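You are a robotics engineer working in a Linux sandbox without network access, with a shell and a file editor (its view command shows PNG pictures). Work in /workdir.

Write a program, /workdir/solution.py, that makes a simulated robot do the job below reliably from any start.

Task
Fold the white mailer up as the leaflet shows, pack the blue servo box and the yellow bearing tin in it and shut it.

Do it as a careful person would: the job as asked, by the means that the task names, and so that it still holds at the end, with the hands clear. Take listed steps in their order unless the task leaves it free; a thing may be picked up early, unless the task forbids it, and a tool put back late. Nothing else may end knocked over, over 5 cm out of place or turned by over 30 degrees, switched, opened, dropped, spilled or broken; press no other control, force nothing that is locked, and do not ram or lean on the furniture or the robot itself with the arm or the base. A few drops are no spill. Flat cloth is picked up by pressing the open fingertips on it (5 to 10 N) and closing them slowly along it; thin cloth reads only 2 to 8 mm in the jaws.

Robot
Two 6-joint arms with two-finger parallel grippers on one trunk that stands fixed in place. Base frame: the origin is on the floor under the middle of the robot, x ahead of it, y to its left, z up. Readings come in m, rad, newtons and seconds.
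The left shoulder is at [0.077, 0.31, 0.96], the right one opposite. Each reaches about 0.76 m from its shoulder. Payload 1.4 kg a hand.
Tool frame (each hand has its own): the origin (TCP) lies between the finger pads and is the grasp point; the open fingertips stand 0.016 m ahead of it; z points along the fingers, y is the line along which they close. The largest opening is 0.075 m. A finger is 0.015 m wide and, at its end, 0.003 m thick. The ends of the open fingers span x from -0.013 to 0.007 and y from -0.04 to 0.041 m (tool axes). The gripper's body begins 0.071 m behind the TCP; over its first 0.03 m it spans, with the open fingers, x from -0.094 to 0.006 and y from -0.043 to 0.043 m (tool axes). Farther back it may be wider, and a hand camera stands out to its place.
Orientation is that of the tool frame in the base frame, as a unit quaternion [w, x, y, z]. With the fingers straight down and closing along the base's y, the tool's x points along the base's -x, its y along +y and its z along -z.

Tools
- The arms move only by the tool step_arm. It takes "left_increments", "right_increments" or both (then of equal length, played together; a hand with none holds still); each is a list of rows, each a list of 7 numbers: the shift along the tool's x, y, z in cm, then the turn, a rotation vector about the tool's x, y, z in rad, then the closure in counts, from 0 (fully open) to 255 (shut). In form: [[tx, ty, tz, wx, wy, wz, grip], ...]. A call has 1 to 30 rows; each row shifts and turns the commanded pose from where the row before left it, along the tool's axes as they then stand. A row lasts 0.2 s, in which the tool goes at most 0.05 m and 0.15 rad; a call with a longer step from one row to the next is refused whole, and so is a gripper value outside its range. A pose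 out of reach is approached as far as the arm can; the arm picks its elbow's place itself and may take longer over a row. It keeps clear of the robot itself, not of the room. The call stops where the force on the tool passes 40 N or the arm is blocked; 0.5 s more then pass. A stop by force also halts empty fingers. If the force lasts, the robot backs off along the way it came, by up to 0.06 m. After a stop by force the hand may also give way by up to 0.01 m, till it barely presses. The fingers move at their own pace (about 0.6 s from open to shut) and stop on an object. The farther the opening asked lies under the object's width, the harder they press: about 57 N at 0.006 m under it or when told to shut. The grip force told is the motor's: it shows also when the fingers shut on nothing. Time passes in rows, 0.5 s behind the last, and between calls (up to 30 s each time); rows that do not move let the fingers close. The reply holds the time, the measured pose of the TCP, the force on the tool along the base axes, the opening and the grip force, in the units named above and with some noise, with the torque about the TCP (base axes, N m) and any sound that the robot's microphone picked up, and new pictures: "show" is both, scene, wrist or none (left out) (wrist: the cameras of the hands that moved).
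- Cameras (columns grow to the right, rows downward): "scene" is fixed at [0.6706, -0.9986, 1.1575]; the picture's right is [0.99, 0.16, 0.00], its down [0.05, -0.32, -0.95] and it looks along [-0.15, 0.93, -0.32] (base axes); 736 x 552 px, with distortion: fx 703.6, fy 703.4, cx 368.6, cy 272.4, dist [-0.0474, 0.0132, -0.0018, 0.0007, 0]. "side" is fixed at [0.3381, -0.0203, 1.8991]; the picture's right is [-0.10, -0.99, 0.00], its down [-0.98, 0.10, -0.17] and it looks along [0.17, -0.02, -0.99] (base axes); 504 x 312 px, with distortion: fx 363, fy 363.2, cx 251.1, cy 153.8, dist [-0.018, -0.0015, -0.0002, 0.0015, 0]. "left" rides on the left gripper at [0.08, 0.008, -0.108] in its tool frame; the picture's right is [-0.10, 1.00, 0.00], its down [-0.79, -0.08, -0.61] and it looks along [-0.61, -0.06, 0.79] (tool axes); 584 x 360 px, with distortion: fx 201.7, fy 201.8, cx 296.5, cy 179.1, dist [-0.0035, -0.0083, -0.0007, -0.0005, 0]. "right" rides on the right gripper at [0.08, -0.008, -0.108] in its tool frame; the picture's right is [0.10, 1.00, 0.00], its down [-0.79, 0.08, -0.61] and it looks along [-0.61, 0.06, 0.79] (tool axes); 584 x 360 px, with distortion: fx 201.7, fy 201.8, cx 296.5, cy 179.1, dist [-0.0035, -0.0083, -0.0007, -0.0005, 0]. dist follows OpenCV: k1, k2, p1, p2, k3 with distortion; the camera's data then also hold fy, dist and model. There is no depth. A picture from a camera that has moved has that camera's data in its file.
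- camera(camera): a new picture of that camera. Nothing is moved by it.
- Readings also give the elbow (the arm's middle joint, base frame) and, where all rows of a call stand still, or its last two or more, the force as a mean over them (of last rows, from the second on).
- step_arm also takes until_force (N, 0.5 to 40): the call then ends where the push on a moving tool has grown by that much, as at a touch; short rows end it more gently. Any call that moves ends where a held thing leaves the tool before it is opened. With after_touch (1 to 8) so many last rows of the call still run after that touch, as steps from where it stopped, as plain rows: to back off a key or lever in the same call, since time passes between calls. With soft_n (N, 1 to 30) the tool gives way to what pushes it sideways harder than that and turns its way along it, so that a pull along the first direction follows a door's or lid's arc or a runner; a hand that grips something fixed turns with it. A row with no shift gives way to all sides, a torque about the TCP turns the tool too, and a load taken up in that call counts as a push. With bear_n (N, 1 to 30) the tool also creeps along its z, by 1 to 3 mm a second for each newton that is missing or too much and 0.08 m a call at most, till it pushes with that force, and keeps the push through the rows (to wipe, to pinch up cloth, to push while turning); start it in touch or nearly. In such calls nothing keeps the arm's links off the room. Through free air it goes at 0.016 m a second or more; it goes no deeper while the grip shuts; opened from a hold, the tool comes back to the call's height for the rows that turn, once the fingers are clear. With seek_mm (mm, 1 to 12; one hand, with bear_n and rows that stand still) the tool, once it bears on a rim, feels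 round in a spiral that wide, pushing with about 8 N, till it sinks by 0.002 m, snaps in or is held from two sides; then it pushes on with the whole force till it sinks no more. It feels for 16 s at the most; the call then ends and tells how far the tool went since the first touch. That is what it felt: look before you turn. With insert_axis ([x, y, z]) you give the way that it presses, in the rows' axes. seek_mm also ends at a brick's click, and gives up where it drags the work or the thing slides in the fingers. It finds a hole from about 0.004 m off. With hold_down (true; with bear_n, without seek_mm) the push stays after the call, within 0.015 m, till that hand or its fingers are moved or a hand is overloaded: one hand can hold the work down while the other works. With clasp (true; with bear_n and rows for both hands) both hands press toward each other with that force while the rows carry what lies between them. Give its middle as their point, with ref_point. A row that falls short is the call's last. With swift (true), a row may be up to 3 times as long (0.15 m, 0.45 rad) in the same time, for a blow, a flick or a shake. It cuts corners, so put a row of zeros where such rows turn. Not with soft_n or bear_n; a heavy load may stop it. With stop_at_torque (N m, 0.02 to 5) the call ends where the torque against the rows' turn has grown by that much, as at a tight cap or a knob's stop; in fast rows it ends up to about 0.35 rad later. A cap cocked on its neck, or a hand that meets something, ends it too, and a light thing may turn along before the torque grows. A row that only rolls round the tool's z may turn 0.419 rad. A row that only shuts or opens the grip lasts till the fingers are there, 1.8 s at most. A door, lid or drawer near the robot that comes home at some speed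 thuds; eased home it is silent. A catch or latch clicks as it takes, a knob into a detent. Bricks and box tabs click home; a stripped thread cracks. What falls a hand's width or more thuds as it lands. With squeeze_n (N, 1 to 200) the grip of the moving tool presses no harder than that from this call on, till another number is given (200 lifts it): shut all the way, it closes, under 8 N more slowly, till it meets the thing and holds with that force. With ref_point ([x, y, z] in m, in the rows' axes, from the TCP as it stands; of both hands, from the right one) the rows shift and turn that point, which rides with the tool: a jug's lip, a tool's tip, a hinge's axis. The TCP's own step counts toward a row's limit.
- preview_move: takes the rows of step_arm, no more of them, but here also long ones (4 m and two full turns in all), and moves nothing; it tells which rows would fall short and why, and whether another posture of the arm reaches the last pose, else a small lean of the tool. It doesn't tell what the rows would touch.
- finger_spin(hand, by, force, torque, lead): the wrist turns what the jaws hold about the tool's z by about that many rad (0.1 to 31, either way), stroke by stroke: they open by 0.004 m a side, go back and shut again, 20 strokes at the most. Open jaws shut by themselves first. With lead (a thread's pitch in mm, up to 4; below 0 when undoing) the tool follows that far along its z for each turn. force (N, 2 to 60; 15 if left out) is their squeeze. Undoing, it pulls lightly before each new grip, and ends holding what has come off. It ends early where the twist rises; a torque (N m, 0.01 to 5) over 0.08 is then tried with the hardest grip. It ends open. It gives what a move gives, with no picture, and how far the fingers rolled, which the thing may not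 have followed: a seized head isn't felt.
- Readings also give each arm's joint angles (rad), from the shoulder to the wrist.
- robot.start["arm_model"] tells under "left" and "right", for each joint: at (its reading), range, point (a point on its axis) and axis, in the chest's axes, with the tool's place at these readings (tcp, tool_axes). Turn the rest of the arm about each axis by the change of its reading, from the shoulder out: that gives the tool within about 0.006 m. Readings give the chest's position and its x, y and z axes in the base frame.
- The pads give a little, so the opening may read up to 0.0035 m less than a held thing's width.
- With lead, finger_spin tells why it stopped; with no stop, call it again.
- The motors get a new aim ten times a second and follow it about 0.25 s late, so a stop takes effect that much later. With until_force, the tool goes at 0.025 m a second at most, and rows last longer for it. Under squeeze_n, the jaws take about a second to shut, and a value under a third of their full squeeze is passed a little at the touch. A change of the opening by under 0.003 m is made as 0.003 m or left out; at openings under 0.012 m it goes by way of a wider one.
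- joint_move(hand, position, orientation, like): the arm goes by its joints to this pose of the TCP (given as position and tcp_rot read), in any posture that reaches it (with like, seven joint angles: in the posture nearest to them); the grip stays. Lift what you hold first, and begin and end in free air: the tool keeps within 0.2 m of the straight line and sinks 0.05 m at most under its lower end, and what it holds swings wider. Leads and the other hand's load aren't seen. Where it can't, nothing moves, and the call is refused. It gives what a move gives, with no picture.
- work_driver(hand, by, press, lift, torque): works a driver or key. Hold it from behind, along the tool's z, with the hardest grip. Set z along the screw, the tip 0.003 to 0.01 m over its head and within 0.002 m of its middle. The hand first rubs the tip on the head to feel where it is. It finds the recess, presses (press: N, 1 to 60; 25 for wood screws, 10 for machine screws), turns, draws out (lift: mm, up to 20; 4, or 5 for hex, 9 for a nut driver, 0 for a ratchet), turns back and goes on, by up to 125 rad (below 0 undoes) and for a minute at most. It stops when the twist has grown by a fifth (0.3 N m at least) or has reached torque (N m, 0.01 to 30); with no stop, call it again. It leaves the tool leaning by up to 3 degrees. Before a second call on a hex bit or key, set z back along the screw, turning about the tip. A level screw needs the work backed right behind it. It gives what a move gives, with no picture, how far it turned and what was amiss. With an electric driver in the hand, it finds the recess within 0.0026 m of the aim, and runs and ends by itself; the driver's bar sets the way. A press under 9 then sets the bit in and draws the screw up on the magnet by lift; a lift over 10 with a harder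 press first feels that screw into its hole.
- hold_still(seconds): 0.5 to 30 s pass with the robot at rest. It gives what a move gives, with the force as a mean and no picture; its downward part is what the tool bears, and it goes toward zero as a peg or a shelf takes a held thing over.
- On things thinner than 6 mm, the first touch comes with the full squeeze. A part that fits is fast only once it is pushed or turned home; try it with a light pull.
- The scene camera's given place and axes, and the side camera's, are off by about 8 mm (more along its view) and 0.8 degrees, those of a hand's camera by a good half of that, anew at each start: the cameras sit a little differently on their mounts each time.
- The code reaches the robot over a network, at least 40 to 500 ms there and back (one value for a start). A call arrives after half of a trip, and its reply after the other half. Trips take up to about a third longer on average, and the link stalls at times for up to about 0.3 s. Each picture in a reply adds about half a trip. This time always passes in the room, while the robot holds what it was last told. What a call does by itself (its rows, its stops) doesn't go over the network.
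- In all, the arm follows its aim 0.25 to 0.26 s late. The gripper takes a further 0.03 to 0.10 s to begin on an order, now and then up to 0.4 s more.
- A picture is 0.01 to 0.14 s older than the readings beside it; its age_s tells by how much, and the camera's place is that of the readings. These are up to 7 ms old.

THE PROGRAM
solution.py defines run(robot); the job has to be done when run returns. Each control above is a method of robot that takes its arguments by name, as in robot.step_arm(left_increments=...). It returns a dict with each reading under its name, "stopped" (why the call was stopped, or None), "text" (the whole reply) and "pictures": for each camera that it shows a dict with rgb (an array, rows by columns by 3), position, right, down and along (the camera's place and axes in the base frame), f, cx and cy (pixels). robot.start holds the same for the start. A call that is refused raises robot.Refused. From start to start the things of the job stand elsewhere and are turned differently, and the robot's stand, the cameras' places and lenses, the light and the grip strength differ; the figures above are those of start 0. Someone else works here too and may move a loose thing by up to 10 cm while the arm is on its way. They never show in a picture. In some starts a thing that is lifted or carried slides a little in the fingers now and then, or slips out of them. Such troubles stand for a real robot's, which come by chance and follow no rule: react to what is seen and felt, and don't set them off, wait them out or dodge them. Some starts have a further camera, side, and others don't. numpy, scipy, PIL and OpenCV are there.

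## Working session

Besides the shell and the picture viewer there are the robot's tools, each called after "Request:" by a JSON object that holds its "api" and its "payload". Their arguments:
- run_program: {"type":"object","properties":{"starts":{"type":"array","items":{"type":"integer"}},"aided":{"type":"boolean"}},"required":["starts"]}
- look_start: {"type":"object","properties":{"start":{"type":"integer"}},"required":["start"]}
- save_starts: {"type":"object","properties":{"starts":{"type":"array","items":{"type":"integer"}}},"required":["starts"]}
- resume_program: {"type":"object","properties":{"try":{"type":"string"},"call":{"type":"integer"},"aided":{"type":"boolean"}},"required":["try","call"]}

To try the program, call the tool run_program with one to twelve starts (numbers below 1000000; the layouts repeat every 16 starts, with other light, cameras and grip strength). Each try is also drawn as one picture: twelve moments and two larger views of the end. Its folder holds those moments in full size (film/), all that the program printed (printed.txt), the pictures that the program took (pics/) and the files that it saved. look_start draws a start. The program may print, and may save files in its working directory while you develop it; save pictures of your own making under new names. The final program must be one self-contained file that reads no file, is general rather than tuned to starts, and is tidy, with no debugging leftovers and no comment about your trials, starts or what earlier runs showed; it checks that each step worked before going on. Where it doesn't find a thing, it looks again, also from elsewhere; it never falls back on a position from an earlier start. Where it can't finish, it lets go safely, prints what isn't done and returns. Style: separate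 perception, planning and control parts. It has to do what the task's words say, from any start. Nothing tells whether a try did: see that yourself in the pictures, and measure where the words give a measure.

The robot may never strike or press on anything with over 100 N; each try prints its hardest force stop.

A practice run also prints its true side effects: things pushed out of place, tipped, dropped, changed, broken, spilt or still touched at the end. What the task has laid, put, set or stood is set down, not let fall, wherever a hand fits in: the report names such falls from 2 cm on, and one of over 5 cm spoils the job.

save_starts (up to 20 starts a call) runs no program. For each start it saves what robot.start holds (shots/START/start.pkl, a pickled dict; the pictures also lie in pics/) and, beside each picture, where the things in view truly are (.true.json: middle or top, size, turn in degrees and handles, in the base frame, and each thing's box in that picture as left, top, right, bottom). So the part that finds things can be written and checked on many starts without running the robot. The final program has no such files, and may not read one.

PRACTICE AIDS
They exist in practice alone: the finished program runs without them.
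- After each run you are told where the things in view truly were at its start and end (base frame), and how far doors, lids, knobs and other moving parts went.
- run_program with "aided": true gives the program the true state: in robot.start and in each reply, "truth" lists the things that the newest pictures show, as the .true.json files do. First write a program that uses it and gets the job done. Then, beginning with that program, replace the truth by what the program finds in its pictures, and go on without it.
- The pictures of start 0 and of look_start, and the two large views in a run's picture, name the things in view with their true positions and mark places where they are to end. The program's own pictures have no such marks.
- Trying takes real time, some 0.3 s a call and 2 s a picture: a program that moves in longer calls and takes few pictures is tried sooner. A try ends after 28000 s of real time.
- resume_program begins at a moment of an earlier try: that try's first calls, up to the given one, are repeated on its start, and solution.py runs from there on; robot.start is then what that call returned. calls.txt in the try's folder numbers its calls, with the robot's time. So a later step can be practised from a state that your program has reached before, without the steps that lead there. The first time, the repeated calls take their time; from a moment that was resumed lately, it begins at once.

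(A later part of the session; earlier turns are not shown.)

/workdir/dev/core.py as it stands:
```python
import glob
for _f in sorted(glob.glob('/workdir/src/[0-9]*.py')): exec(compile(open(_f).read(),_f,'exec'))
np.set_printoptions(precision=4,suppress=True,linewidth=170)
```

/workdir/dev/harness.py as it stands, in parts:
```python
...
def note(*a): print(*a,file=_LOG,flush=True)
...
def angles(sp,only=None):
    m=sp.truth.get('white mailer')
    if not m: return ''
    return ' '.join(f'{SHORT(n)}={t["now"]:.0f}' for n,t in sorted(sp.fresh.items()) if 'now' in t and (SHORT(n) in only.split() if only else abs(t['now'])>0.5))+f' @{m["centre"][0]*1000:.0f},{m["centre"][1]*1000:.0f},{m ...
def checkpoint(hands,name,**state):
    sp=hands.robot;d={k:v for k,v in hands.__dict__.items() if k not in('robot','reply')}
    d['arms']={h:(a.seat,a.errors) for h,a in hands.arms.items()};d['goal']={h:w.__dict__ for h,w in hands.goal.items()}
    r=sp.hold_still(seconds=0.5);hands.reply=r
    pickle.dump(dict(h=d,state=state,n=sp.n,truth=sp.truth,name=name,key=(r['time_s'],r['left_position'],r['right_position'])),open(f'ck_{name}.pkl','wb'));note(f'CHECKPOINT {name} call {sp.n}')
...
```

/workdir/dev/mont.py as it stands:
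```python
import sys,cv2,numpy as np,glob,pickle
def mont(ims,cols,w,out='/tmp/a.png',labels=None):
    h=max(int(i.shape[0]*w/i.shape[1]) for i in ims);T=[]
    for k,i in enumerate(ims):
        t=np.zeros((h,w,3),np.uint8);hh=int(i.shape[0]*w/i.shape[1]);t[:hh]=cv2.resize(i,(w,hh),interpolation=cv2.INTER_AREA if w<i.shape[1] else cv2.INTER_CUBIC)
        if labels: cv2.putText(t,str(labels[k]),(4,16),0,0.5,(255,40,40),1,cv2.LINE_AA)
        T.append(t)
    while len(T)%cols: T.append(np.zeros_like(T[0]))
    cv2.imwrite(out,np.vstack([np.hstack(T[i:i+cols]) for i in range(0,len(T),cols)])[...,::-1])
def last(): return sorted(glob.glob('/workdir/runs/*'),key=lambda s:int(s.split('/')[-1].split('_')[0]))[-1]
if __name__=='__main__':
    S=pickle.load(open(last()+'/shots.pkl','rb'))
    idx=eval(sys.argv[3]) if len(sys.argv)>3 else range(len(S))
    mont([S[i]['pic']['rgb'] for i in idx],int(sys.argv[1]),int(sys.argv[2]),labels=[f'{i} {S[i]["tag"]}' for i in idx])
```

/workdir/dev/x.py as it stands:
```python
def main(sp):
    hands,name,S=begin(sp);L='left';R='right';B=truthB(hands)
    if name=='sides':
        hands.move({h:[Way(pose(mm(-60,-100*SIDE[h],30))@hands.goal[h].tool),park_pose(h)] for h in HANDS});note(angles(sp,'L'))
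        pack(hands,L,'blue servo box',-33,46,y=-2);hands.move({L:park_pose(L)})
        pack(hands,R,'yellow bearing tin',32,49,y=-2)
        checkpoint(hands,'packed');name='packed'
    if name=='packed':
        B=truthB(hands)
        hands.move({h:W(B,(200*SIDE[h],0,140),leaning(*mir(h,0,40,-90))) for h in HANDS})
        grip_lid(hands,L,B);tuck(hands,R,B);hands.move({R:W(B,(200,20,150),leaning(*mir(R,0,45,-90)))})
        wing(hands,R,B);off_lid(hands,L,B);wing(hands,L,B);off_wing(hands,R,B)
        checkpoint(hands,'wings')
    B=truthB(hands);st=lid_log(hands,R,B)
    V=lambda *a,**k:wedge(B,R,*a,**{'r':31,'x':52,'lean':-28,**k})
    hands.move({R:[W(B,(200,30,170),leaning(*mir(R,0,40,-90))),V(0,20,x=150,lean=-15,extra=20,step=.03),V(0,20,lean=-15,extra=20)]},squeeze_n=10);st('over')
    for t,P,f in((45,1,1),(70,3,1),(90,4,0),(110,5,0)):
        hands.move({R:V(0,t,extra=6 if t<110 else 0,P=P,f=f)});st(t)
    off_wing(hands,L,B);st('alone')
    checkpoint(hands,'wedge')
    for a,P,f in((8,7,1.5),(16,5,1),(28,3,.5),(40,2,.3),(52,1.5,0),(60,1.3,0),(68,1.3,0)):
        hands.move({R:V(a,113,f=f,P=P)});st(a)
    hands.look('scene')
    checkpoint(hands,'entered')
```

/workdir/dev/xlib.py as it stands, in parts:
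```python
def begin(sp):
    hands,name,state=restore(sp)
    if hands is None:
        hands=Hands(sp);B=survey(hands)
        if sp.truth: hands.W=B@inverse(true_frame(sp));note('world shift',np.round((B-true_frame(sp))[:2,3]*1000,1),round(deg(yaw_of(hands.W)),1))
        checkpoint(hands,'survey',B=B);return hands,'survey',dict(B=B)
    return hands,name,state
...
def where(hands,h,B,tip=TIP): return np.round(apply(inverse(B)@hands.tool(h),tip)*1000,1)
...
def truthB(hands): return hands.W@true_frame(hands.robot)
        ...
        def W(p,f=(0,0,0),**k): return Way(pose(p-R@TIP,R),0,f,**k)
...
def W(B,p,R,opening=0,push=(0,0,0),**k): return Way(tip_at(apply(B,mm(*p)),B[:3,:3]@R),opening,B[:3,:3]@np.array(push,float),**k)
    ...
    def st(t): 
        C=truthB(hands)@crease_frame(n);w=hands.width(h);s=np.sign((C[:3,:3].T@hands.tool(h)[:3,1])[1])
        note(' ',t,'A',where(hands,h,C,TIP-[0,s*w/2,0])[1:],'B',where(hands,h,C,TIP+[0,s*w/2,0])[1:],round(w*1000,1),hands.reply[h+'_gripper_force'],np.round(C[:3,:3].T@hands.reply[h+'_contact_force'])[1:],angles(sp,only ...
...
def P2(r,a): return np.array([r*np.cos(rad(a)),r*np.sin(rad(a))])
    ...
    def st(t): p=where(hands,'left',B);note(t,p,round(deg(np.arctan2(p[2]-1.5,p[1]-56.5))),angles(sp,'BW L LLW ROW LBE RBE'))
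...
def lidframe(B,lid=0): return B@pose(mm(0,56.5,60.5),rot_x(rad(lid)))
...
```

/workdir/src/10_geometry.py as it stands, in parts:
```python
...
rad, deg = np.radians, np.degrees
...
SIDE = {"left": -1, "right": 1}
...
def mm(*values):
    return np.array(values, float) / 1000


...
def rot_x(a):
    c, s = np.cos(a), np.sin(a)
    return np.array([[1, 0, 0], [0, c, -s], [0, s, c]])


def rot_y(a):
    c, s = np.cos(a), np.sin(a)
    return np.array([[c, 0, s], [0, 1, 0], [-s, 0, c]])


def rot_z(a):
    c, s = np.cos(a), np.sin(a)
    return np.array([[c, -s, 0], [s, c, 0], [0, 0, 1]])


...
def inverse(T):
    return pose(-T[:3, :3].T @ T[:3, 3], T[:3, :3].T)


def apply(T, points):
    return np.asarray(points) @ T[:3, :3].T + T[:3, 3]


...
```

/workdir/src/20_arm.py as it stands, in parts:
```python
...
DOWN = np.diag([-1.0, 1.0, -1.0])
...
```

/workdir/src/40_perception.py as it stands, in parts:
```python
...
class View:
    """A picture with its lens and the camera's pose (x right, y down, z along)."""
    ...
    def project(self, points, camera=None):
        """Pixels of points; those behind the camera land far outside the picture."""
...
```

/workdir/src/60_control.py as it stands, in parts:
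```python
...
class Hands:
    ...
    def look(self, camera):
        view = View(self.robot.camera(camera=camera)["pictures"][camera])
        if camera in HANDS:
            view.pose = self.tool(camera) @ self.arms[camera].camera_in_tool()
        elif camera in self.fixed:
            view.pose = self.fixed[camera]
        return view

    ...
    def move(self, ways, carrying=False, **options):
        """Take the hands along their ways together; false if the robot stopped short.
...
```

Request:
{"api": "resume_program", "payload": {"try": "074_start2", "call": 252, "aided": true}}

```text
start 2: the program ran to its end; ended at 714 s after 34 calls; force stops 0; side effects: parcel right roll is still touched; picture: runs/075_start2/film.png
truly, at the start (base frame, m): white mailer middle [0.41, 0.05, 0.741], turned -77.0 degrees; blue servo box middle [0.467, 0.336, 0.75], turned -33.0 degrees; white mailer inside top [0.414, 0.051, 0.743], turned -77.0 degrees; yellow bearing tin middle [0.488, -0.346, 0.748], turned 44.0 degrees; white mailer right front ear middle [0.354, -0.086, 0.741], turned to -0.0 degrees (shut 90.0, open 0.0); white mailer right outer wall middle [0.438, -0.075, 0.741], turned to -0.0 degrees (shut 90.0, open 0.0); white mailer right wall top middle [0.445, -0.107, 0.741], turned to 0.0 degrees (shut 90.0, open 0.0); white mailer right inner wall middle [0.453, -0.138, 0.741], turned to 0.0 degrees (shut 90.0, open 0.0); white mailer front wall middle [0.326, 0.031, 0.741], turned to 0.0 degrees (shut 90.0, open 0.0); white mailer right back ear middle [0.519, -0.048, 0.741], turned to 0.0 degrees (shut 90.0, open 0.0); white mailer back wall middle [0.494, 0.069, 0.741], turned to -0.0 degrees (shut 90.0, open 0.0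); white mailer left front ear middle [0.301, 0.148, 0.741], turned to -0.0 degrees (shut 90.0, open 0.0); white mailer left outer wall middle [0.381, 0.175, 0.741], turned to -0.0 degrees (shut 90.0, open 0.0); white mailer right lid wing middle [0.601, -0.018, 0.741], turned to 0.0 degrees (shut 90.0, open 0.0); white mailer left inner wall middle [0.367, 0.238, 0.741], turned to 0.0 degrees (shut 90.0, open 0.0); white mailer left wall top middle [0.374, 0.207, 0.741], turned to 0.0 degrees (shut 90.0, open 0.0)
truly, at the end (base frame, m): white mailer middle [0.406, 0.021, 0.741], turned -91.0 degrees; blue servo box middle [0.402, 0.059, 0.753], turned -2.0 degrees; white mailer inside top [0.41, 0.021, 0.743], turned -91.0 degrees; yellow bearing tin middle [0.395, -0.011, 0.751], turned -1.0 degrees; white mailer right wall top middle [0.403, -0.074, 0.801], turned to 87.1 degrees (shut 90.0, open 0.0); white mailer right inner wall middle [0.403, -0.07, 0.772], turned to 92.1 degrees (shut 90.0, open 0.0); white mailer right outer wall middle [0.403, -0.077, 0.771], turned to 90.4 degrees (shut 90.0, open 0.0); white mailer right lid wing middle [0.436, -0.062, 0.855], turned to 102.9 degrees (shut 90.0, open 0.0); white mailer left lid wing middle [0.44, 0.102, 0.855], turned to 103.3 degrees (shut 90.0, open 0.0); white mailer front wall middle [0.349, 0.022, 0.771], turned to 89.5 degrees (shut 90.0, open 0.0); white mailer left wall top middle [0.408, 0.116, 0.801], turned to 83.3 degrees (shut 90.0, open 0.0); white mailer left outer wall middle [0.408, 0.119, 0.771], turned to 89.6 degrees (shut 90.0, open 0.0); white mailer left inner wall middle [0.408, 0.112, 0.772], turned to 96.0 degrees (shut 90.0, open 0.0); white mailer lid middle [0.459, 0.019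, 0.855], turned to 1.5 degrees (shut 90.0, open 0.0); white mailer back wall middle [0.462, 0.019, 0.771], turned to 90.7 degrees (shut 90.0, open 0.0); white mailer left front ear middle [0.376, 0.117, 0.77], turned to 89.5 degrees (shut 90.0, open 0.0)
truly, parts that move: white mailer right front ear turns from 90 (shut) to 0 (open) degrees: -0 at the start, -0 to 90 on the way, 90 at the end; white mailer right outer wall turns from 90 (shut) to 0 (open) degrees: -0 at the start, -0 to 90.4 on the way, 90.4 at the end; white mailer right wall top turns from 90 (shut) to 0 (open) degrees: 0 at the start, 0 to 87.1 on the way, 87.1 at the end; white mailer right inner wall turns from 90 (shut) to 0 (open) degrees: 0 at the start, 0 to 92.4 on the way, 92.1 at the end; white mailer front wall turns from 90 (shut) to 0 (open) degrees: 0 at the start, 0 to 89.5 on the way, 89.5 at the end; white mailer right back ear turns from 90 (shut) to 0 (open) degrees: 0 at the start, 0 to 0 on the way, 0 at the end; white mailer back wall turns from 90 (shut) to 0 (open) degrees: -0 at the start, -0 to 90.7 on the way, 90.7 at the end; white mailer left front ear turns from 90 (shut) to 0 (open) degrees: -0 at the start, -0 to 89.5 on the way, 89.5 at the end
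```

```bash
cd /workdir; dev/lg
```

```text
resumed /workdir/runs/074_start2/ck_packed.pkl 0.0005
lid grip [-63. -3. 56.] 2 54 LLW=2 L=-0 RLW=0 TF=0 @406,-6,-90
tuck grip [51. -2. 118.] 2 54 LLW=2 L=-0 RLW=0 TF=-0 @405,-6,-90
75 [52. -13. 112.] 2 54 LLW=2 L=1 RLW=0 TF=74 @405,-7,-91
off [178. -21. 140.] 30 0 LLW=2 L=0 RLW=0 TF=36 @404,-7,-91
behind [124. 28. 56.] 16 0 LLW=2 L=0 RLW=0 TF=36 @404,-7,-91
half [100. -12. 56.] 44 0 LLW=3 L=-1 RLW=69 TF=36 @400,-4,-92
in [62. -15. 54.] 42 0 LLW=3 L=-1 RLW=134 TF=36 @402,-4,-91
shut [46. -5. 54.] 10 0 LLW=2 L=-1 RLW=172 TF=36 @405,-5,-90
off lid [-190. -0. 58.] 44 0 LLW=7 L=-1 RLW=172 TF=36 @405,-4,-92
behind [-126. 27. 53.] 17 0 LLW=7 L=-1 RLW=172 TF=36 @405,-3,-92
half [-102. -12. 54.] 44 0 LLW=73 L=-1 RLW=172 TF=36 @404,-5,-91
in [-64. -11. 54.] 42 1 LLW=130 L=-2 RLW=172 TF=36 @405,-5,-92
shut [-49. -3. 55.] 11 2 LLW=169 L=-2 RLW=172 TF=36 @406,-5,-92
off wing [187. -17. 55.] 74 0 LLW=172 L=-1 RLW=103 TF=36 @408,-8,-89
CHECKPOINT wings call 269
over [73. 70. 195.] 34 0 LLW=172 L=-1 RLW=103 TF=37 @414,-6,-87 tilt 1
45 [70. 50. 184.] 30 0 LLW=172 L=-1 RLW=103 TF=52 @409,-1,-90 tilt 1
70 [72. 45. 172.] 40 1 LLW=172 L=-0 RLW=103 TF=70 @408,2,-92
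90 [72. 43. 162.] 43 1 LLW=172 L=-0 RLW=103 TF=87 @408,2,-92
110 [72. 41. 149.] 35 10 LLW=172 L=1 RLW=103 TF=116 @408,2,-92 tilt 1
off wing [-191. -15. 58.] 75 0 LLW=104 L=2 RLW=103 TF=60 @406,20,-91
alone [60. 36. 131.] 36 0 LLW=104 L=2 RLW=103 TF=60 @406,20,-91
CHECKPOINT wedge call 277
8 [65. 11. 113.] 36 0 LLW=103 L=2 RLW=103 TF=60 @405,21,-91
16 [61. 1. 118.] 36 0 LLW=103 L=2 RLW=103 TF=60 @405,21,-91
28 [59. -12. 116.] 36 0 LLW=103 L=2 RLW=103 TF=60 @405,21,-91
40 [56. -23. 109.] 36 0 LLW=103 L=2 RLW=103 TF=60 @405,21,-91
52 [53. -31. 96.] 36 0 LLW=103 L=2 RLW=103 TF=60 @405,21,-91
60 [54. -37. 81.] 36 0 LLW=103 L=2 RLW=103 @405,21,-91
68 [49. -38. 77.] 36 0 LLW=103 L=2 RLW=103 @406,21,-91
CHECKPOINT entered call 286
calls 286 real 74
```

```bash
cd /workdir; python3 - <<'E'
s=open('dev/x.py').read()
s=s.replace("V(0,20,x=150,lean=-15,extra=20,step=.03),V(0,20,lean=-15,extra=20)]","V(0,-5,r=36,x=150,lean=-10,extra=8,step=.03),V(0,-5,r=36,lean=-10,extra=8)]")
open('dev/x.py','w').write(s)
E
dev/mk dev/x.py
```

```text
(no output)
```

Request:
{"api": "resume_program", "payload": {"try": "075_start2", "call": 269, "aided": true}}

```text
start 2: the program ran to its end; ended at 717 s after 18 calls; force stops 0; side effects: parcel lid is still touched; parcel flap is still touched; picture: runs/076_start2/film.png
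truly, at the start (base frame, m): white mailer middle [0.41, 0.05, 0.741], turned -77.0 degrees; blue servo box middle [0.467, 0.336, 0.75], turned -33.0 degrees; white mailer inside top [0.414, 0.051, 0.743], turned -77.0 degrees; yellow bearing tin middle [0.488, -0.346, 0.748], turned 44.0 degrees; white mailer right front ear middle [0.354, -0.086, 0.741], turned to -0.0 degrees (shut 90.0, open 0.0); white mailer right outer wall middle [0.438, -0.075, 0.741], turned to -0.0 degrees (shut 90.0, open 0.0); white mailer right wall top middle [0.445, -0.107, 0.741], turned to 0.0 degrees (shut 90.0, open 0.0); white mailer right inner wall middle [0.453, -0.138, 0.741], turned to 0.0 degrees (shut 90.0, open 0.0); white mailer front wall middle [0.326, 0.031, 0.741], turned to 0.0 degrees (shut 90.0, open 0.0); white mailer right back ear middle [0.519, -0.048, 0.741], turned to 0.0 degrees (shut 90.0, open 0.0); white mailer back wall middle [0.494, 0.069, 0.741], turned to -0.0 degrees (shut 90.0, open 0.0); white mailer left front ear middle [0.301, 0.148, 0.741], turned to -0.0 degrees (shut 90.0, open 0.0); white mailer left outer wall middle [0.381, 0.175, 0.741], turned to -0.0 degrees (shut 90.0, open 0.0); white mailer right lid wing middle [0.601, -0.018, 0.741], turned to 0.0 degrees (shut 90.0, open 0.0); white mailer left inner wall middle [0.367, 0.238, 0.741], turned to 0.0 degrees (shut 90.0, open 0.0); white mailer left wall top middle [0.374, 0.207, 0.741], turned to 0.0 degrees (shut 90.0, open 0.0)
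truly, at the end (base frame, m): white mailer middle [0.405, -0.011, 0.741], turned -88.0 degrees; blue servo box middle [0.4, 0.027, 0.753], turned 1.0 degrees; white mailer inside top [0.409, -0.011, 0.743], turned -88.0 degrees; yellow bearing tin middle [0.399, -0.045, 0.751], turned 2.0 degrees; white mailer right lid wing middle [0.403, -0.093, 0.795], turned to 102.7 degrees (shut 90.0, open 0.0); white mailer right wall top middle [0.408, -0.106, 0.801], turned to 87.0 degrees (shut 90.0, open 0.0); white mailer tuck flap middle [0.359, -0.012, 0.804], turned to 113.9 degrees (shut 90.0, open 0.0); white mailer right inner wall middle [0.408, -0.102, 0.772], turned to 92.3 degrees (shut 90.0, open 0.0); white mailer right outer wall middle [0.408, -0.109, 0.771], turned to 89.5 degrees (shut 90.0, open 0.0); white mailer lid middle [0.407, -0.011, 0.815], turned to 72.9 degrees (shut 90.0, open 0.0); white mailer front wall middle [0.349, -0.012, 0.771], turned to 89.5 degrees (shut 90.0, open 0.0); white mailer back wall middle [0.461, -0.009, 0.771], turned to 91.3 degrees (shut 90.0, open 0.0); white mailer left wall top middle [0.403, 0.084, 0.801], turned to 83.2 degrees (shut 90.0, open 0.0); white mailer left outer wall middle [0.403, 0.088, 0.771], turned to 89.6 degrees (shut 90.0, open 0.0); white mailer left lid wing middle [0.399, 0.071, 0.795], turned to 103.2 degrees (shut 90.0, open 0.0); white mailer left inner wall middle [0.403, 0.081, 0.772], turned to 96.0 degrees (shut 90.0, open 0.0)
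truly, parts that move: white mailer right front ear turns from 90 (shut) to 0 (open) degrees: -0 at the start, -0 to 89.5 on the way, 89.5 at the end; white mailer right outer wall turns from 90 (shut) to 0 (open) degrees: -0 at the start, -0 to 89.5 on the way, 89.5 at the end; white mailer right wall top turns from 90 (shut) to 0 (open) degrees: 0 at the start, 0 to 87 on the way, 87 at the end; white mailer right inner wall turns from 90 (shut) to 0 (open) degrees: 0 at the start, 0 to 92.3 on the way, 92.3 at the end; white mailer front wall turns from 90 (shut) to 0 (open) degrees: 0 at the start, 0 to 89.5 on the way, 89.5 at the end; white mailer right back ear turns from 90 (shut) to 0 (open) degrees: 0 at the start, 0 to 0 on the way, 0 at the end; white mailer back wall turns from 90 (shut) to 0 (open) degrees: -0 at the start, -0 to 91.3 on the way, 91.3 at the end; white mailer left front ear turns from 90 (shut) to 0 (open) degrees: -0 at the start, -0 to -0 on the way, -0 at the end
```

```bash
cd /workdir; dev/lg
```

```text
resumed /workdir/runs/075_start2/ck_wings.pkl 0.0005
over [50. 70. 201.] 26 0 LLW=172 L=-1 RLW=103 TF=36 @409,-9,-89
45 [50. 49. 188.] 32 0 LLW=172 L=2 RLW=103 TF=51 @409,-9,-89
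70 [51. 43. 177.] 40 0 LLW=172 L=3 RLW=103 TF=71 @410,-9,-89
90 [51. 42. 163.] 43 1 LLW=172 L=3 RLW=103 TF=93 @410,-9,-89
110 [50. 42. 152.] 36 6 LLW=172 L=3 RLW=103 TF=116 @410,-9,-89
off wing [-191. -15. 58.] 75 0 LLW=107 L=3 RLW=103 TF=116 @410,-9,-89
alone [51. 41. 152.] 36 5 LLW=107 L=3 RLW=103 TF=116 @410,-9,-89
CHECKPOINT wedge call 277
 #278 stopped in row 2 (right hand): the held thing left the tool
8 [52. 20. 149.] 34 7 LLW=103 L=13 RLW=103 TF=116 @403,-9,-89
16 [52. 8. 144.] 34 7 LLW=103 L=20 RLW=103 TF=116 @403,-9,-89
28 [52. -8. 133.] 34 7 LLW=103 L=32 RLW=103 TF=116 @403,-9,-89
40 [52. -21. 118.] 34 7 LLW=103 L=45 RLW=103 TF=116 @403,-9,-89
52 [52. -29. 102.] 34 5 LLW=103 L=57 RLW=103 TF=116 @404,-9,-88
60 [52. -34. 90.] 34 4 LLW=103 L=65 RLW=103 TF=115 @405,-9,-88
68 [53. -38. 77.] 34 3 LLW=103 L=73 RLW=103 TF=114 @405,-11,-88
CHECKPOINT entered call 287
calls 287 real 28
```

```bash
cd /workdir; cat >> dev/xlib.py <<'E'
def lid_press(B,h,lid,lean,g,P=0,s=82,x=52,dz=0,**k):
    Lf=lidframe(B,lid);R=rot_x(rad(lean))@rot_y(rad(60*SIDE[h]))@rot_z(np.pi*(h=='right'))@DOWN
    A=apply(inverse(B)@Lf,mm(SIDE[h]*x,4,s))*1000+[0,0,dz]
    return W(B,A-np.r_[0,P2(g/2,lean)],R,g/1000,(0,0,-P),**{'step':.012,**k})
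E
cat > dev/x.py <<'E'
def main(sp):
    hands,name,S=begin(sp);L='left';R='right';B=truthB(hands);st=lambda t:note(t,where(hands,R,B).round(),hands.reply['right_contact_force'],angles(sp))
    for lid,lean,g,P in((70,20,40,1.5),(72,5,55,1.5),(80,3,55,2),(90,3,55,3),(90,3,55,8)):
        hands.move({R:lid_press(B,R,lid,lean,g,P,rest=1)});st(lid)
    hands.move({R:[lid_press(B,R,90,3,55,dz=20),lid_press(B,R,90,3,55,dz=70,x=100,step=.03)]});st('off')
    hands.reply=sp.hold_still(seconds=20);st('later');hands.look('scene');hands.look('right')
    checkpoint(hands,'shut')
E
dev/mk dev/x.py
```

```text
(no output)
```

Request:
{"api": "resume_program", "payload": {"try": "076_start2", "call": 287, "aided": true}}

```text
start 2: the program ran to its end; ended at 747 s after 10 calls; force stops 0; side effects: none; picture: runs/077_start2/film.png
truly, at the start (base frame, m): white mailer middle [0.41, 0.05, 0.741], turned -77.0 degrees; blue servo box middle [0.467, 0.336, 0.75], turned -33.0 degrees; white mailer inside top [0.414, 0.051, 0.743], turned -77.0 degrees; yellow bearing tin middle [0.488, -0.346, 0.748], turned 44.0 degrees; white mailer right front ear middle [0.354, -0.086, 0.741], turned to -0.0 degrees (shut 90.0, open 0.0); white mailer right outer wall middle [0.438, -0.075, 0.741], turned to -0.0 degrees (shut 90.0, open 0.0); white mailer right wall top middle [0.445, -0.107, 0.741], turned to 0.0 degrees (shut 90.0, open 0.0); white mailer right inner wall middle [0.453, -0.138, 0.741], turned to 0.0 degrees (shut 90.0, open 0.0); white mailer front wall middle [0.326, 0.031, 0.741], turned to 0.0 degrees (shut 90.0, open 0.0); white mailer right back ear middle [0.519, -0.048, 0.741], turned to 0.0 degrees (shut 90.0, open 0.0); white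 mailer back wall middle [0.494, 0.069, 0.741], turned to -0.0 degrees (shut 90.0, open 0.0); white mailer left front ear middle [0.301, 0.148, 0.741], turned to -0.0 degrees (shut 90.0, open 0.0); white mailer left outer wall middle [0.381, 0.175, 0.741], turned to -0.0 degrees (shut 90.0, open 0.0); white mailer right lid wing middle [0.601, -0.018, 0.741], turned to 0.0 degrees (shut 90.0, open 0.0); white mailer left inner wall middle [0.367, 0.238, 0.741], turned to 0.0 degrees (shut 90.0, open 0.0); white mailer left wall top middle [0.374, 0.207, 0.741], turned to 0.0 degrees (shut 90.0, open 0.0)
truly, at the end (base frame, m): white mailer middle [0.406, -0.013, 0.741], turned -88.0 degrees; blue servo box middle [0.4, 0.025, 0.753], turned 1.0 degrees; white mailer inside top [0.41, -0.013, 0.743], turned -88.0 degrees; yellow bearing tin middle [0.399, -0.047, 0.751], turned 2.0 degrees; white mailer right wall top middle [0.408, -0.108, 0.801], turned to 87.0 degrees (shut 90.0, open 0.0); white mailer right front ear middle [0.376, -0.109, 0.77], turned to 89.5 degrees (shut 90.0, open 0.0); white mailer right lid wing middle [0.409, -0.095, 0.777], turned to 102.7 degrees (shut 90.0, open 0.0); white mailer right outer wall middle [0.408, -0.111, 0.771], turned to 89.5 degrees (shut 90.0, open 0.0); white mailer right inner wall middle [0.408, -0.104, 0.772], turned to 92.3 degrees (shut 90.0, open 0.0); white mailer left wall top middle [0.403, 0.082, 0.801], turned to 83.2 degrees (shut 90.0, open 0.0); white mailer lid middle [0.406, -0.013, 0.798], turned to 91.3 degrees (shut 90.0, open 0.0); white mailer left outer wall middle [0.403, 0.086, 0.771], turned to 89.6 degrees (shut 90.0, open 0.0); white mailer front wall middle [0.349, -0.014, 0.771],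 turned to 89.3 degrees (shut 90.0, open 0.0); white mailer tuck flap middle [0.352, -0.014, 0.77], turned to 88.3 degrees (shut 90.0, open 0.0); white mailer left inner wall middle [0.403, 0.079, 0.772], turned to 96.0 degrees (shut 90.0, open 0.0); white mailer left lid wing middle [0.404, 0.069, 0.777], turned to 103.2 degrees (shut 90.0, open 0.0)
truly, parts that move: white mailer right front ear turns from 90 (shut) to 0 (open) degrees: -0 at the start, -0 to 89.5 on the way, 89.5 at the end; white mailer right outer wall turns from 90 (shut) to 0 (open) degrees: -0 at the start, -0 to 89.5 on the way, 89.5 at the end; white mailer right wall top turns from 90 (shut) to 0 (open) degrees: 0 at the start, 0 to 87 on the way, 87 at the end; white mailer right inner wall turns from 90 (shut) to 0 (open) degrees: 0 at the start, 0 to 92.3 on the way, 92.3 at the end; white mailer front wall turns from 90 (shut) to 0 (open) degrees: 0 at the start, 0 to 89.5 on the way, 89.3 at the end; white mailer right back ear turns from 90 (shut) to 0 (open) degrees: 0 at the start, 0 to 0 on the way, 0 at the end; white mailer back wall turns from 90 (shut) to 0 (open) degrees: -0 at the start, -0 to 91.3 on the way, 91.1 at the end; white mailer left front ear turns from 90 (shut) to 0 (open) degrees: -0 at the start, -0 to 89.5 on the way, 89.5 at the end
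```

```bash
cd /workdir; dev/lg; python3 dev/mont.py 2 640
```

```text
resumed /workdir/runs/076_start2/ck_entered.pkl 0.0005
70 [53. -38. 86.] [-0.3, 1.7, 0.7] BW=91 FW=89 LLW=103 LOW=90 LWT=83 L=71 RFE=90 RIW=92 RLW=103 ROW=90 RWT=87 TF=102 @406,-12,-88
72 [56. -42. 87.] [-1.8, 0.8, 2.6] BW=91 FW=89 LLW=103 LOW=90 LWT=83 L=72 RFE=90 RIW=92 RLW=103 ROW=90 RWT=87 TF=102 @406,-13,-88
80 [57. -46. 74.] [-1.2, 0.2, 3.1] BW=91 FW=89 LIW=96 LOW=90 LWT=83 L=84 RFE=90 RIW=92 RLW=103 ROW=90 RWT=87 TF=95 @406,-13,-88
90 [56. -53. 62.] [0.3, -0.5, 5.2] BW=91 FW=89 LIW=96 LOW=90 LWT=83 L=91 RFE=90 RIW=92 RLW=103 ROW=90 RWT=87 TF=88 @406,-13,-88
90 [56. -53. 62.] [-0.8, -0.8, 11.7] BW=91 FW=89 LIW=96 LOW=90 LWT=83 L=91 RFE=90 RIW=92 RLW=103 ROW=90 RWT=87 TF=88 @406,-13,-88
off [103. -55. 130.] [-0.6, 0.7, -2.6] FW=89 LIW=96 LLW=103 LOW=90 LWT=83 L=91 RFE=90 RIW=92 RLW=103 ROW=90 RWT=87 TF=88 @406,-13,-88
later [103. -53. 132.] [1.2, 0.2, -1.2] FW=89 LIW=96 LLW=103 LOW=90 LWT=83 L=91 RFE=90 RIW=92 RLW=103 ROW=90 RWT=87 TF=88 @406,-13,-88
CHECKPOINT shut call 297
calls 297 real 16
```

View /tmp/a.png

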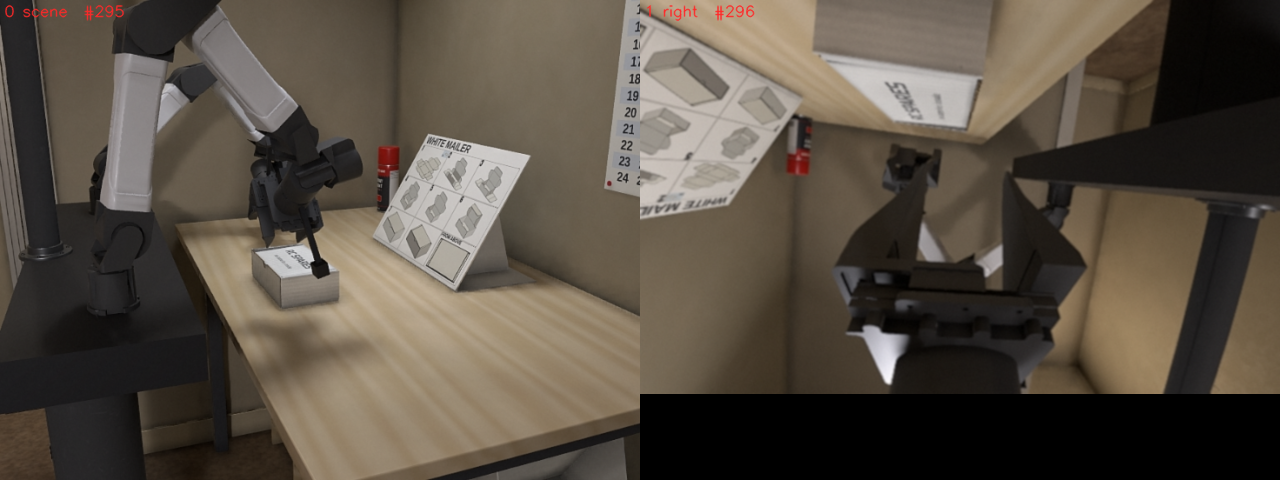

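```bash
cd /workdir; python3 - <<'E'
import sys;sys.path.insert(0,'dev')
from core import *
from mont import mont
import pickle
ims=[]
for s in range(16):
    S=pickle.load(open(f'shots/{s}/start.pkl','rb'));v=View(S['pictures']['side'])
    ys,xs=np.meshgrid(np.arange(.65,-.65,-.004),np.arange(1.0,.05,-.004))
    px=v.project(np.stack([xs,ys,xs*0+.74],-1)).astype(np.float32)
    im=cv2.remap(v.rgb,px[...,0],px[...,1],cv2.INTER_LINEAR)
    for x in(.2,.4,.6,.8): im[int((1-x)/.004),::6]=(0,255,0)
    for y in(-.4,0,.4): im[::6,int((.65-y)/.004)]=(0,255,0)
    ims.append(im)
mont(ims,4,325,labels=range(16))
E
```

```text
(no output)
```

View /tmp/a.png

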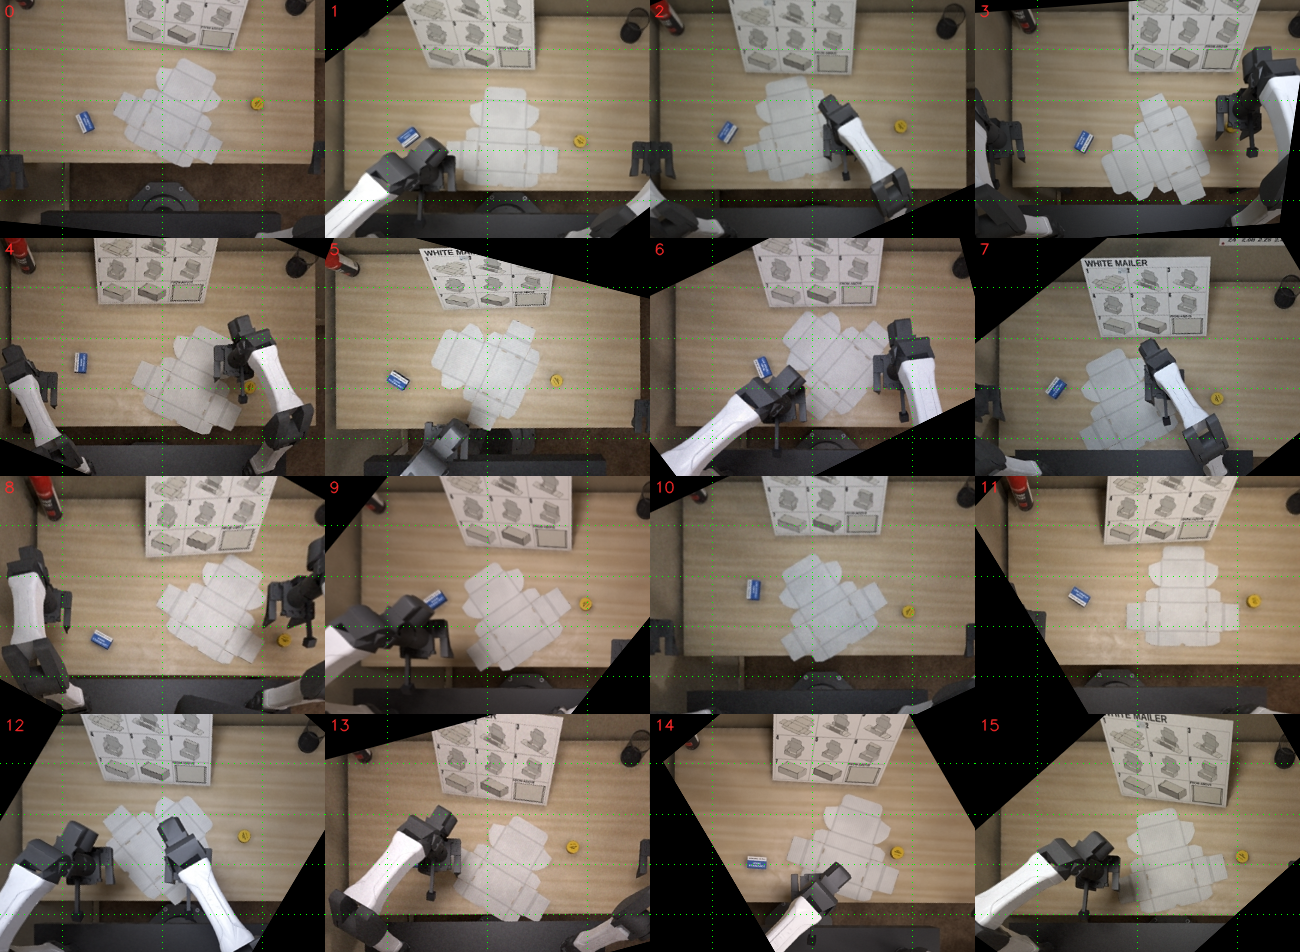

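```bash
cd /workdir; for r in 027 030 031 032 033 034; do echo "== $r"; awk '/^def main\(sp\)/{p=1} p' runs/${r}_start*/solution.py | grep -E "lift|score|plan_slide" | cut -c1-260; sed 's/  */ /g' runs/${r}_start*/log.txt | cut -c1-110 | grep -vE "turn|resumed|calls" | head -16; done; grep -l "score(hands" runs/*/solution.py | head -3
```

```text
== 027
    w,_=plan_slide(hands.arms,B,on_table(.37,0,rad(-90)),.24);hands.move(w);note(angles(sp))
 @391,6,-86
CHECKPOINT P call 43
4.9410318374113205 30.094319307558152
down l[-110. 176.7 8. ] w68/0 F[ 0 -2 16] @391,6,-86
pinch l[-109. 176.8 8.1] w60/9 F[ 0 -1 18] @391,8,-85
up l[-103.4 175.8 22.1] w48/0 F[-2 -5 14] LLW=11 @390,6,-86
free l[-108.7 178.1 67.5] w74/0 F[-1 0 0] LLW=11 @390,6,-86
CHECKPOINT wing call 50
== 030
    lift(hands,B,'left','left lid wing',.18,.0505)
pinch l[-99.2 177. 24.2] w34/0 F[-4 -3 15] LLW=6 @391,7,-85
free l[-106.5 176. 81.3] w75/0 F[ 0 0 -1] LLW=6 @391,6,-86
ready l[-156.9 178.7 9.6] w0/17 F[ 0 -4 2] r[ 67.8 -13. 5.2] w0/41 F[ 2 -3 19] LLW=6 @392,8,-85
CHECKPOINT wing call 49
in l[-140.7 180.8 3.8] w0/18 F[-3 5 -1] LLW=6 @393,8,-85
in l[-132.7 187.5 2.9] w0/17 F[-4 7 -2] LLW=7 @396,7,-87
in l[-122.3 192.5 3.6] w0/17 F[-4 4 -1] LLW=11 @399,5,-89
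10 l[-117.3 193.6 13.2] w0/17 F[-4 -1 0] LLW=21 @400,5,-90
20 l[-95.9 188.9 32.8] w0/17 F[-3 1 -2] BW=1 LLW=52 L=1 @401,4,-91
40 l[-81. 154.5 69. ] w0/18 F[ 0 -3 -1] LLW=30 @401,4,-91
70 l[-75.6 104.7 112.6] w0/17 F[ 0 5 -2] LLW=30 @401,4,-91
105 l[-71. 31.5 123. ] w0/18 F[-1 5 -1] @401,4,-91
CHECKPOINT b105 call 60
== 031
        lift(hands,truthB(hands),h,n,al,wd)
    checkpoint(hands,'scored',B=truthB(hands))
left lid wing left -35 0
 bite [176.2 24. 9.2] 53.5 9.7 LLW=0 @391,7,-85
 bite [176.8 25.7 9.4] 48.3 17.2 LLW=6 @392,7,-86
 free [179.6 17.9 78. ] 75.0 0.0 LLW=27 @393,7,-86
front wall left 20 1
 bite [51.8 30.1 7. ] 54.8 17.3 FW=0 @392,7,-86
 #57 stopped in row 8 (left hand): the force on the tool passed its limit at 40 N (the readings are from after
 bite [50.7 31. 6.3] 54.2 0.1 FW=4 @395,5,-86
 free [48.5 24.4 79.7] 75.0 0.1 FW=3 @398,5,-86
Traceback (most recent call last):
 File "solution.py", line 910, in run
 try: main(sp)
 ~~~~^^^^
 File "solution.py", line 969, in main
 else: hands.move({h:pose((0,0,.04))@hands.goal[h].tool})
 ~~~~~~~~~~^^^^^^^^^^^^^^^^^^^^^^^^^^^^^^^^^^^^^^^^
== 032
    lift(hands,'right','right wall top',0,.0655);hands.move({'right':park_pose('right')})
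        lift(hands,h,n,al,wd)
    checkpoint(hands,'scored',B=truthB(hands))
right wall top 0 1 False [ 1.3 17.5 24. ] 46.2 0.1 RIW=-1 RWT=1 @391,5,-86
 RIW=-1 RWT=1 @391,5,-86
right wall top 0 1 True [ 2.2 21.7 27.7] 52.5 7.7 RIW=43 RWT=5 @392,9,-86
 RIW=21 RWT=-0 @392,9,-86
left wall top 0 0 False [-1.7 19.7 25.2] 45.7 0.0 LIW=-0 LWT=1 @392,11,-86
 LIW=-0 LWT=1 @393,8,-86
left wall top 0 0 True [-1.5 23.4 29. ] 57.0 6.0 LIW=42 LWT=8 @394,8,-86
 LIW=21 LWT=-0 @395,4,-86
front wall 20 1 True [54.2 20.9 29.3] 54.5 9.9 FW=47 @394,4,-86
 FW=23 @394,4,-86
left lid wing -35 0 True [175.4 15.7 28.1] 44.7 11.8 LLW=48 @395,5,-86
 LLW=24 @395,5,-86
FW=23 LIW=20 RIW=21 @395,5,-86
CHECKPOINT scored call 69
== 033
ready l[-154.6 178.3 11.4] w0/0 F[ 0 -1 1] r[ 68.9 -12.5 4.4] w0/18 F[ 0 -1 19] FW=23 LIW=20 LLW=24 RIW=21 @39
in l[-127.8 179.7 9.6] w0/0 F[-1 3 -2] FW=23 LLW=27 RIW=21 @397,6,-86
in l[-109.1 181.9 9.1] w0/0 F[-3 5 -1] FW=23 LLW=43 RIW=21 @397,6,-86
10 l[-102.7 181.3 19.6] w0/0 F[-2 -2 -1] BW=2 FW=23 LLW=52 RIW=21 @398,6,-86
20 l[-97.9 182.7 25.7] w0/0 F[-4 6 -4] BW=4 FW=23 LLW=52 L=2 RIW=21 @399,5,-87
40 l[-94.3 170.5 58. ] w0/0 F[-3 4 -3] BW=16 FW=23 LLW=57 L=9 RIW=21 ROW=1 @400,5,-87 tilt 1
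70 l[-90. 123. 104.8] w0/0 F[-4 9 -2] BW=48 FW=23 LLW=70 L=9 RIW=21 ROW=1 @400,5,-87 tilt 1
90 l[-71.8 64.7 120.8] w0/0 F[ 0 -1 -1] BW=17 FW=23 LIW=20 LLW=43 RIW=21 ROW=1 @400,5,-87
108 l[-73.1 27. 120. ] w0/0 F[-1 6 -2] BW=17 FW=23 LIW=20 RIW=21 ROW=1 @400,5,-87
back l[-74.4 142.7 94.4] w0/0 F[ 0 -9 1] BW=17 FW=23 LLW=43 L=-1 RIW=21 ROW=1 @400,5,-87
held r[142.4 -21. 4. ] w0/19 F[ 1 1 17] BW=17 FW=23 LLW=43 L=-1 RIW=21 @400,6,-88
CHECKPOINT b105 call 87
70 l[-72.6 105.6 114. ] w0/0 F[-1 4 0] BW=17 FW=23 LLW=43 L=-1 RIW=21 RWT=1 @400,6,-88
90 l[-72.8 64.7 124.9] w0/0 F[-1 4 -1] BW=17 FW=23 LIW=20 LLW=43 RIW=21 RWT=1 @400,6,-88
110 l[-71.9 21.6 120.9] w0/0 F[ 0 4 -2] BW=17 FW=23 LIW=20 RIW=21 RWT=1 @400,6,-88
130 l[-71.8 -18.6 104.2] w0/0 F[-1 2 -1] BW=17 FW=23 LIW=20 RIW=21 RWT=1 @400,6,-88
== 034
in [-105.4 178.6 8.2] 3 BW=0 LBE=0 LLW=46 L=-0 ROW=0 @397,6,-86
up [-99.2 145.6 81.1] 42 BW=36 LBE=0 LLW=42 L=8 ROW=1 @398,6,-86 tilt 1
down [-106.4 180.8 20.3] 9 BW=15 LBE=0 LLW=26 L=1 ROW=1 @398,6,-86
in [-73. 182. 15.6] 6 BW=15 LBE=0 LLW=53 L=1 ROW=1 @399,5,-87
20 [-64.4 176.9 36. ] 16 BW=24 LBE=0 LLW=43 L=2 ROW=1 @401,4,-88
45 [-66.5 154.1 72.5] 36 BW=42 LBE=0 LLW=34 L=6 ROW=1 @401,4,-88 tilt 1
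70 [-66.3 106.8 103.9] 64 BW=70 LBE=0 LLW=26 L=6 ROW=2 @401,4,-88 tilt 2
90 [-62.3 66.5 120.5] 85 BW=90 LBE=0 LLW=26 L=6 ROW=1 @401,4,-88
108 [-61.7 28.6 117.5] 104 BW=108 LBE=0 LLW=26 L=6 ROW=1 @401,4,-88
back [-62.7 141.8 91.3] 46 BW=60 LBE=0 LLW=26 L=1 ROW=1 @401,4,-88
held r[143.1 -23.4 3.9] w0/18 F[-1 0 16] BW=60 FW=23 LLW=27 L=1 RIW=21 @401,4,-88
CHECKPOINT b105 call 88
70 [-61.2 103.9 112.9] 67 BW=75 LBE=0 LLW=26 L=1 ROW=2 @401,4,-88 tilt 2
90 [-60.1 63.6 122.7] 87 BW=93 LBE=0 LLW=26 L=2 ROW=2 @400,4,-88 tilt 2
110 [-62.1 22.3 119.5] 106 BW=111 LBE=0 LLW=26 L=4 ROW=2 @398,5,-87 tilt 2
130 [-60.7 -15.3 101.3] 126 LBE=0 LLW=26 L=5 ROW=-0 @398,5,-87
runs/040_start2/solution.py
runs/041_start2/solution.py
runs/042_start2/solution.py
```

```bash
cd /workdir; for r in 046 064 066 068; do echo "== $r"; awk '/^def main\(sp\)/{p=1} p' runs/${r}_start*/solution.py | cut -c1-330; done; sed 's/  */ /g' runs/046_start2/log.txt | cut -c1-110
```

```text
== 046
def main(sp):
    hands,name,S=begin(sp)
    back_wall(hands);note(angles(sp));checkpoint(hands,'back')
    front_wall(hands);note(angles(sp));checkpoint(hands,'front');hands.look('scene')
    ears(hands,'left');checkpoint(hands,'lears')
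== 064
def main(sp):
    hands,name,S=begin(sp);L='left';R='right';B=truthB(hands);C=B@crease_frame('left outer wall')
    def st(t):
        a=[now(sp,'left '+k) for k in('outer wall','wall top','inner wall')]
        note(t,*inner_tip(hands,L,C),round(hands.width(L)*1000,1),hands.reply['left_gripper_force'],np.round(hands.reply['left_contact_force'][2]),*a,round(sum(a),1),angles(sp,'FW BW'))
    hands.move({L:[jaws(B,L,(-10,95),0,45,step=.02),jaws(B,L,(-5,45),0,45,step=.012),jaws(B,L,(-3.5,28),0,20,rest=2)]});st('low')
    for q in(2,4,7,11,16):
        hands.move({L:jaws(B,L,(-3.5,28),0,0,(0,0),rest=8)},squeeze_n=q);st(q)
        hands.move({L:jaws(B,L,(-3.5,20),0,0,(0,-q*.6),rest=1,step=.004)});st('down')
        hands.move({L:jaws(B,L,(-3.5,10),0,0,(0,-q*1.1),rest=2,step=.004)});st('down')
        if now(sp,'left wall top')>80: break
        hands.move({L:[jaws(B,L,(-3.5,10),0,20,rest=1),jaws(B,L,(-3.5,28),0,20,rest=1)]});st('up')
    hands.move({L:jaws(B,L,(-12,12),0,45,rest=3)});st('open')
    hands.move({L:jaws(B,L,(-15,85),0,60,step=.02)});st('off');hands.look('left')
    checkpoint(hands,'lside')
== 066
def main(sp):
    hands,name,S=begin(sp);L='left';R='right';B=truthB(hands)
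    grip_side(hands,L,B);B=truthB(hands);note(angles(sp))
    ears(hands,R);checkpoint(hands,'rears')
    first_raise(hands,R,truthB(hands));checkpoint(hands,'rraised')
    if now(sp,'right outer wall')<20: return
    prefold(hands,R,truthB(hands));second_raise(hands,R,truthB(hands));checkpoint(hands,'rup')
    hook(hands,R,truthB(hands));click(hands,R,truthB(hands))
    B=truthB(hands);off_side(hands,R,B);off_side(hands,L,B);note(angles(sp));hands.look('right');hands.look('scene')
    checkpoint(hands,'sides')
== 068
def main(sp):
    hands,name,S=begin(sp);L='left';R='right'
    prefold(hands,R,truthB(hands))
    if now(sp,'right wall top')<38: return
    second_raise(hands,R,truthB(hands));checkpoint(hands,'rup')
    hook(hands,R,truthB(hands));click(hands,R,truthB(hands))
    B=truthB(hands);off_side(hands,R,B);off_side(hands,L,B);note(angles(sp));hands.look('right');hands.look('scene')
    checkpoint(hands,'sides')
resumed /workdir/runs/032_start2/ck_scored.pkl 0.0008
up [-100.1 146.9 79.6] 41 BW=34 LBE=0 LLW=43 L=8 RBE=0 ROW=1 @397,5,-86 tilt 1
108 [-62.8 28.6 118.5] 103 BW=108 LBE=0 LLW=26 L=6 RBE=0 ROW=1 @401,4,-88
back [-59.7 143. 92.6] 46 BW=61 LBE=0 LLW=26 L=2 RBE=0 ROW=1 @401,4,-88
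138 [-61.9 -27.6 88.6] 134 LBE=-0 LLW=26 L=5 RBE=-0 ROW=-0 @398,2,-88
slid [-36. 22.5 40.7] 131 BW=135 LBE=-2 LLW=26 L=1 RBE=-2 ROW=-0 @398,2,-88
pressed [-36.3 16.4 36.6] 139 BW=142 LBE=-10 LLW=26 L=1 RBE=-10 ROW=-0 @398,2,-88
held [-36.3 16.4 36.6] 139 BW=147 LBE=-24 LLW=26 L=1 RBE=-24 ROW=-0 @398,2,-88
back [-60.1 106.1 115.8] 67 BW=85 LBE=-8 LLW=26 L=1 RBE=-8 ROW=-0 @396,2,-87
BW=85 FW=23 LBE=-8 LIW=20 LLW=26 L=1 RBE=-8 RFE=1 RIW=21 RWT=1 @396,2,-87
CHECKPOINT back call 88
fw al36 r43 th134 BW=84 FW=141 LFE=-12 @397,4,-86
held al36 r43 th134 BW=84 FW=144 LFE=-20 @397,4,-87
back al42 r52 th62 BW=84 FW=81 LFE=-6 @397,4,-87
BW=84 FW=81 LFE=-6 LLW=26 L=1 RBE=-8 RFE=-6 RIW=21 RWT=1 @397,4,-87
CHECKPOINT front call 94
ear al-93 r35 th139 BW=84 FW=73 LBE=-8 LFE=142 @397,4,-87
ear al97 r41 th137 BW=73 FW=73 LBE=133 LFE=81 @397,4,-87
BW=73 FW=73 LFE=81 LIW=20 LLW=26 RBE=-8 RFE=-6 RWT=1 @397,4,-87
CHECKPOINT lears call 103
calls 103 real 104
```

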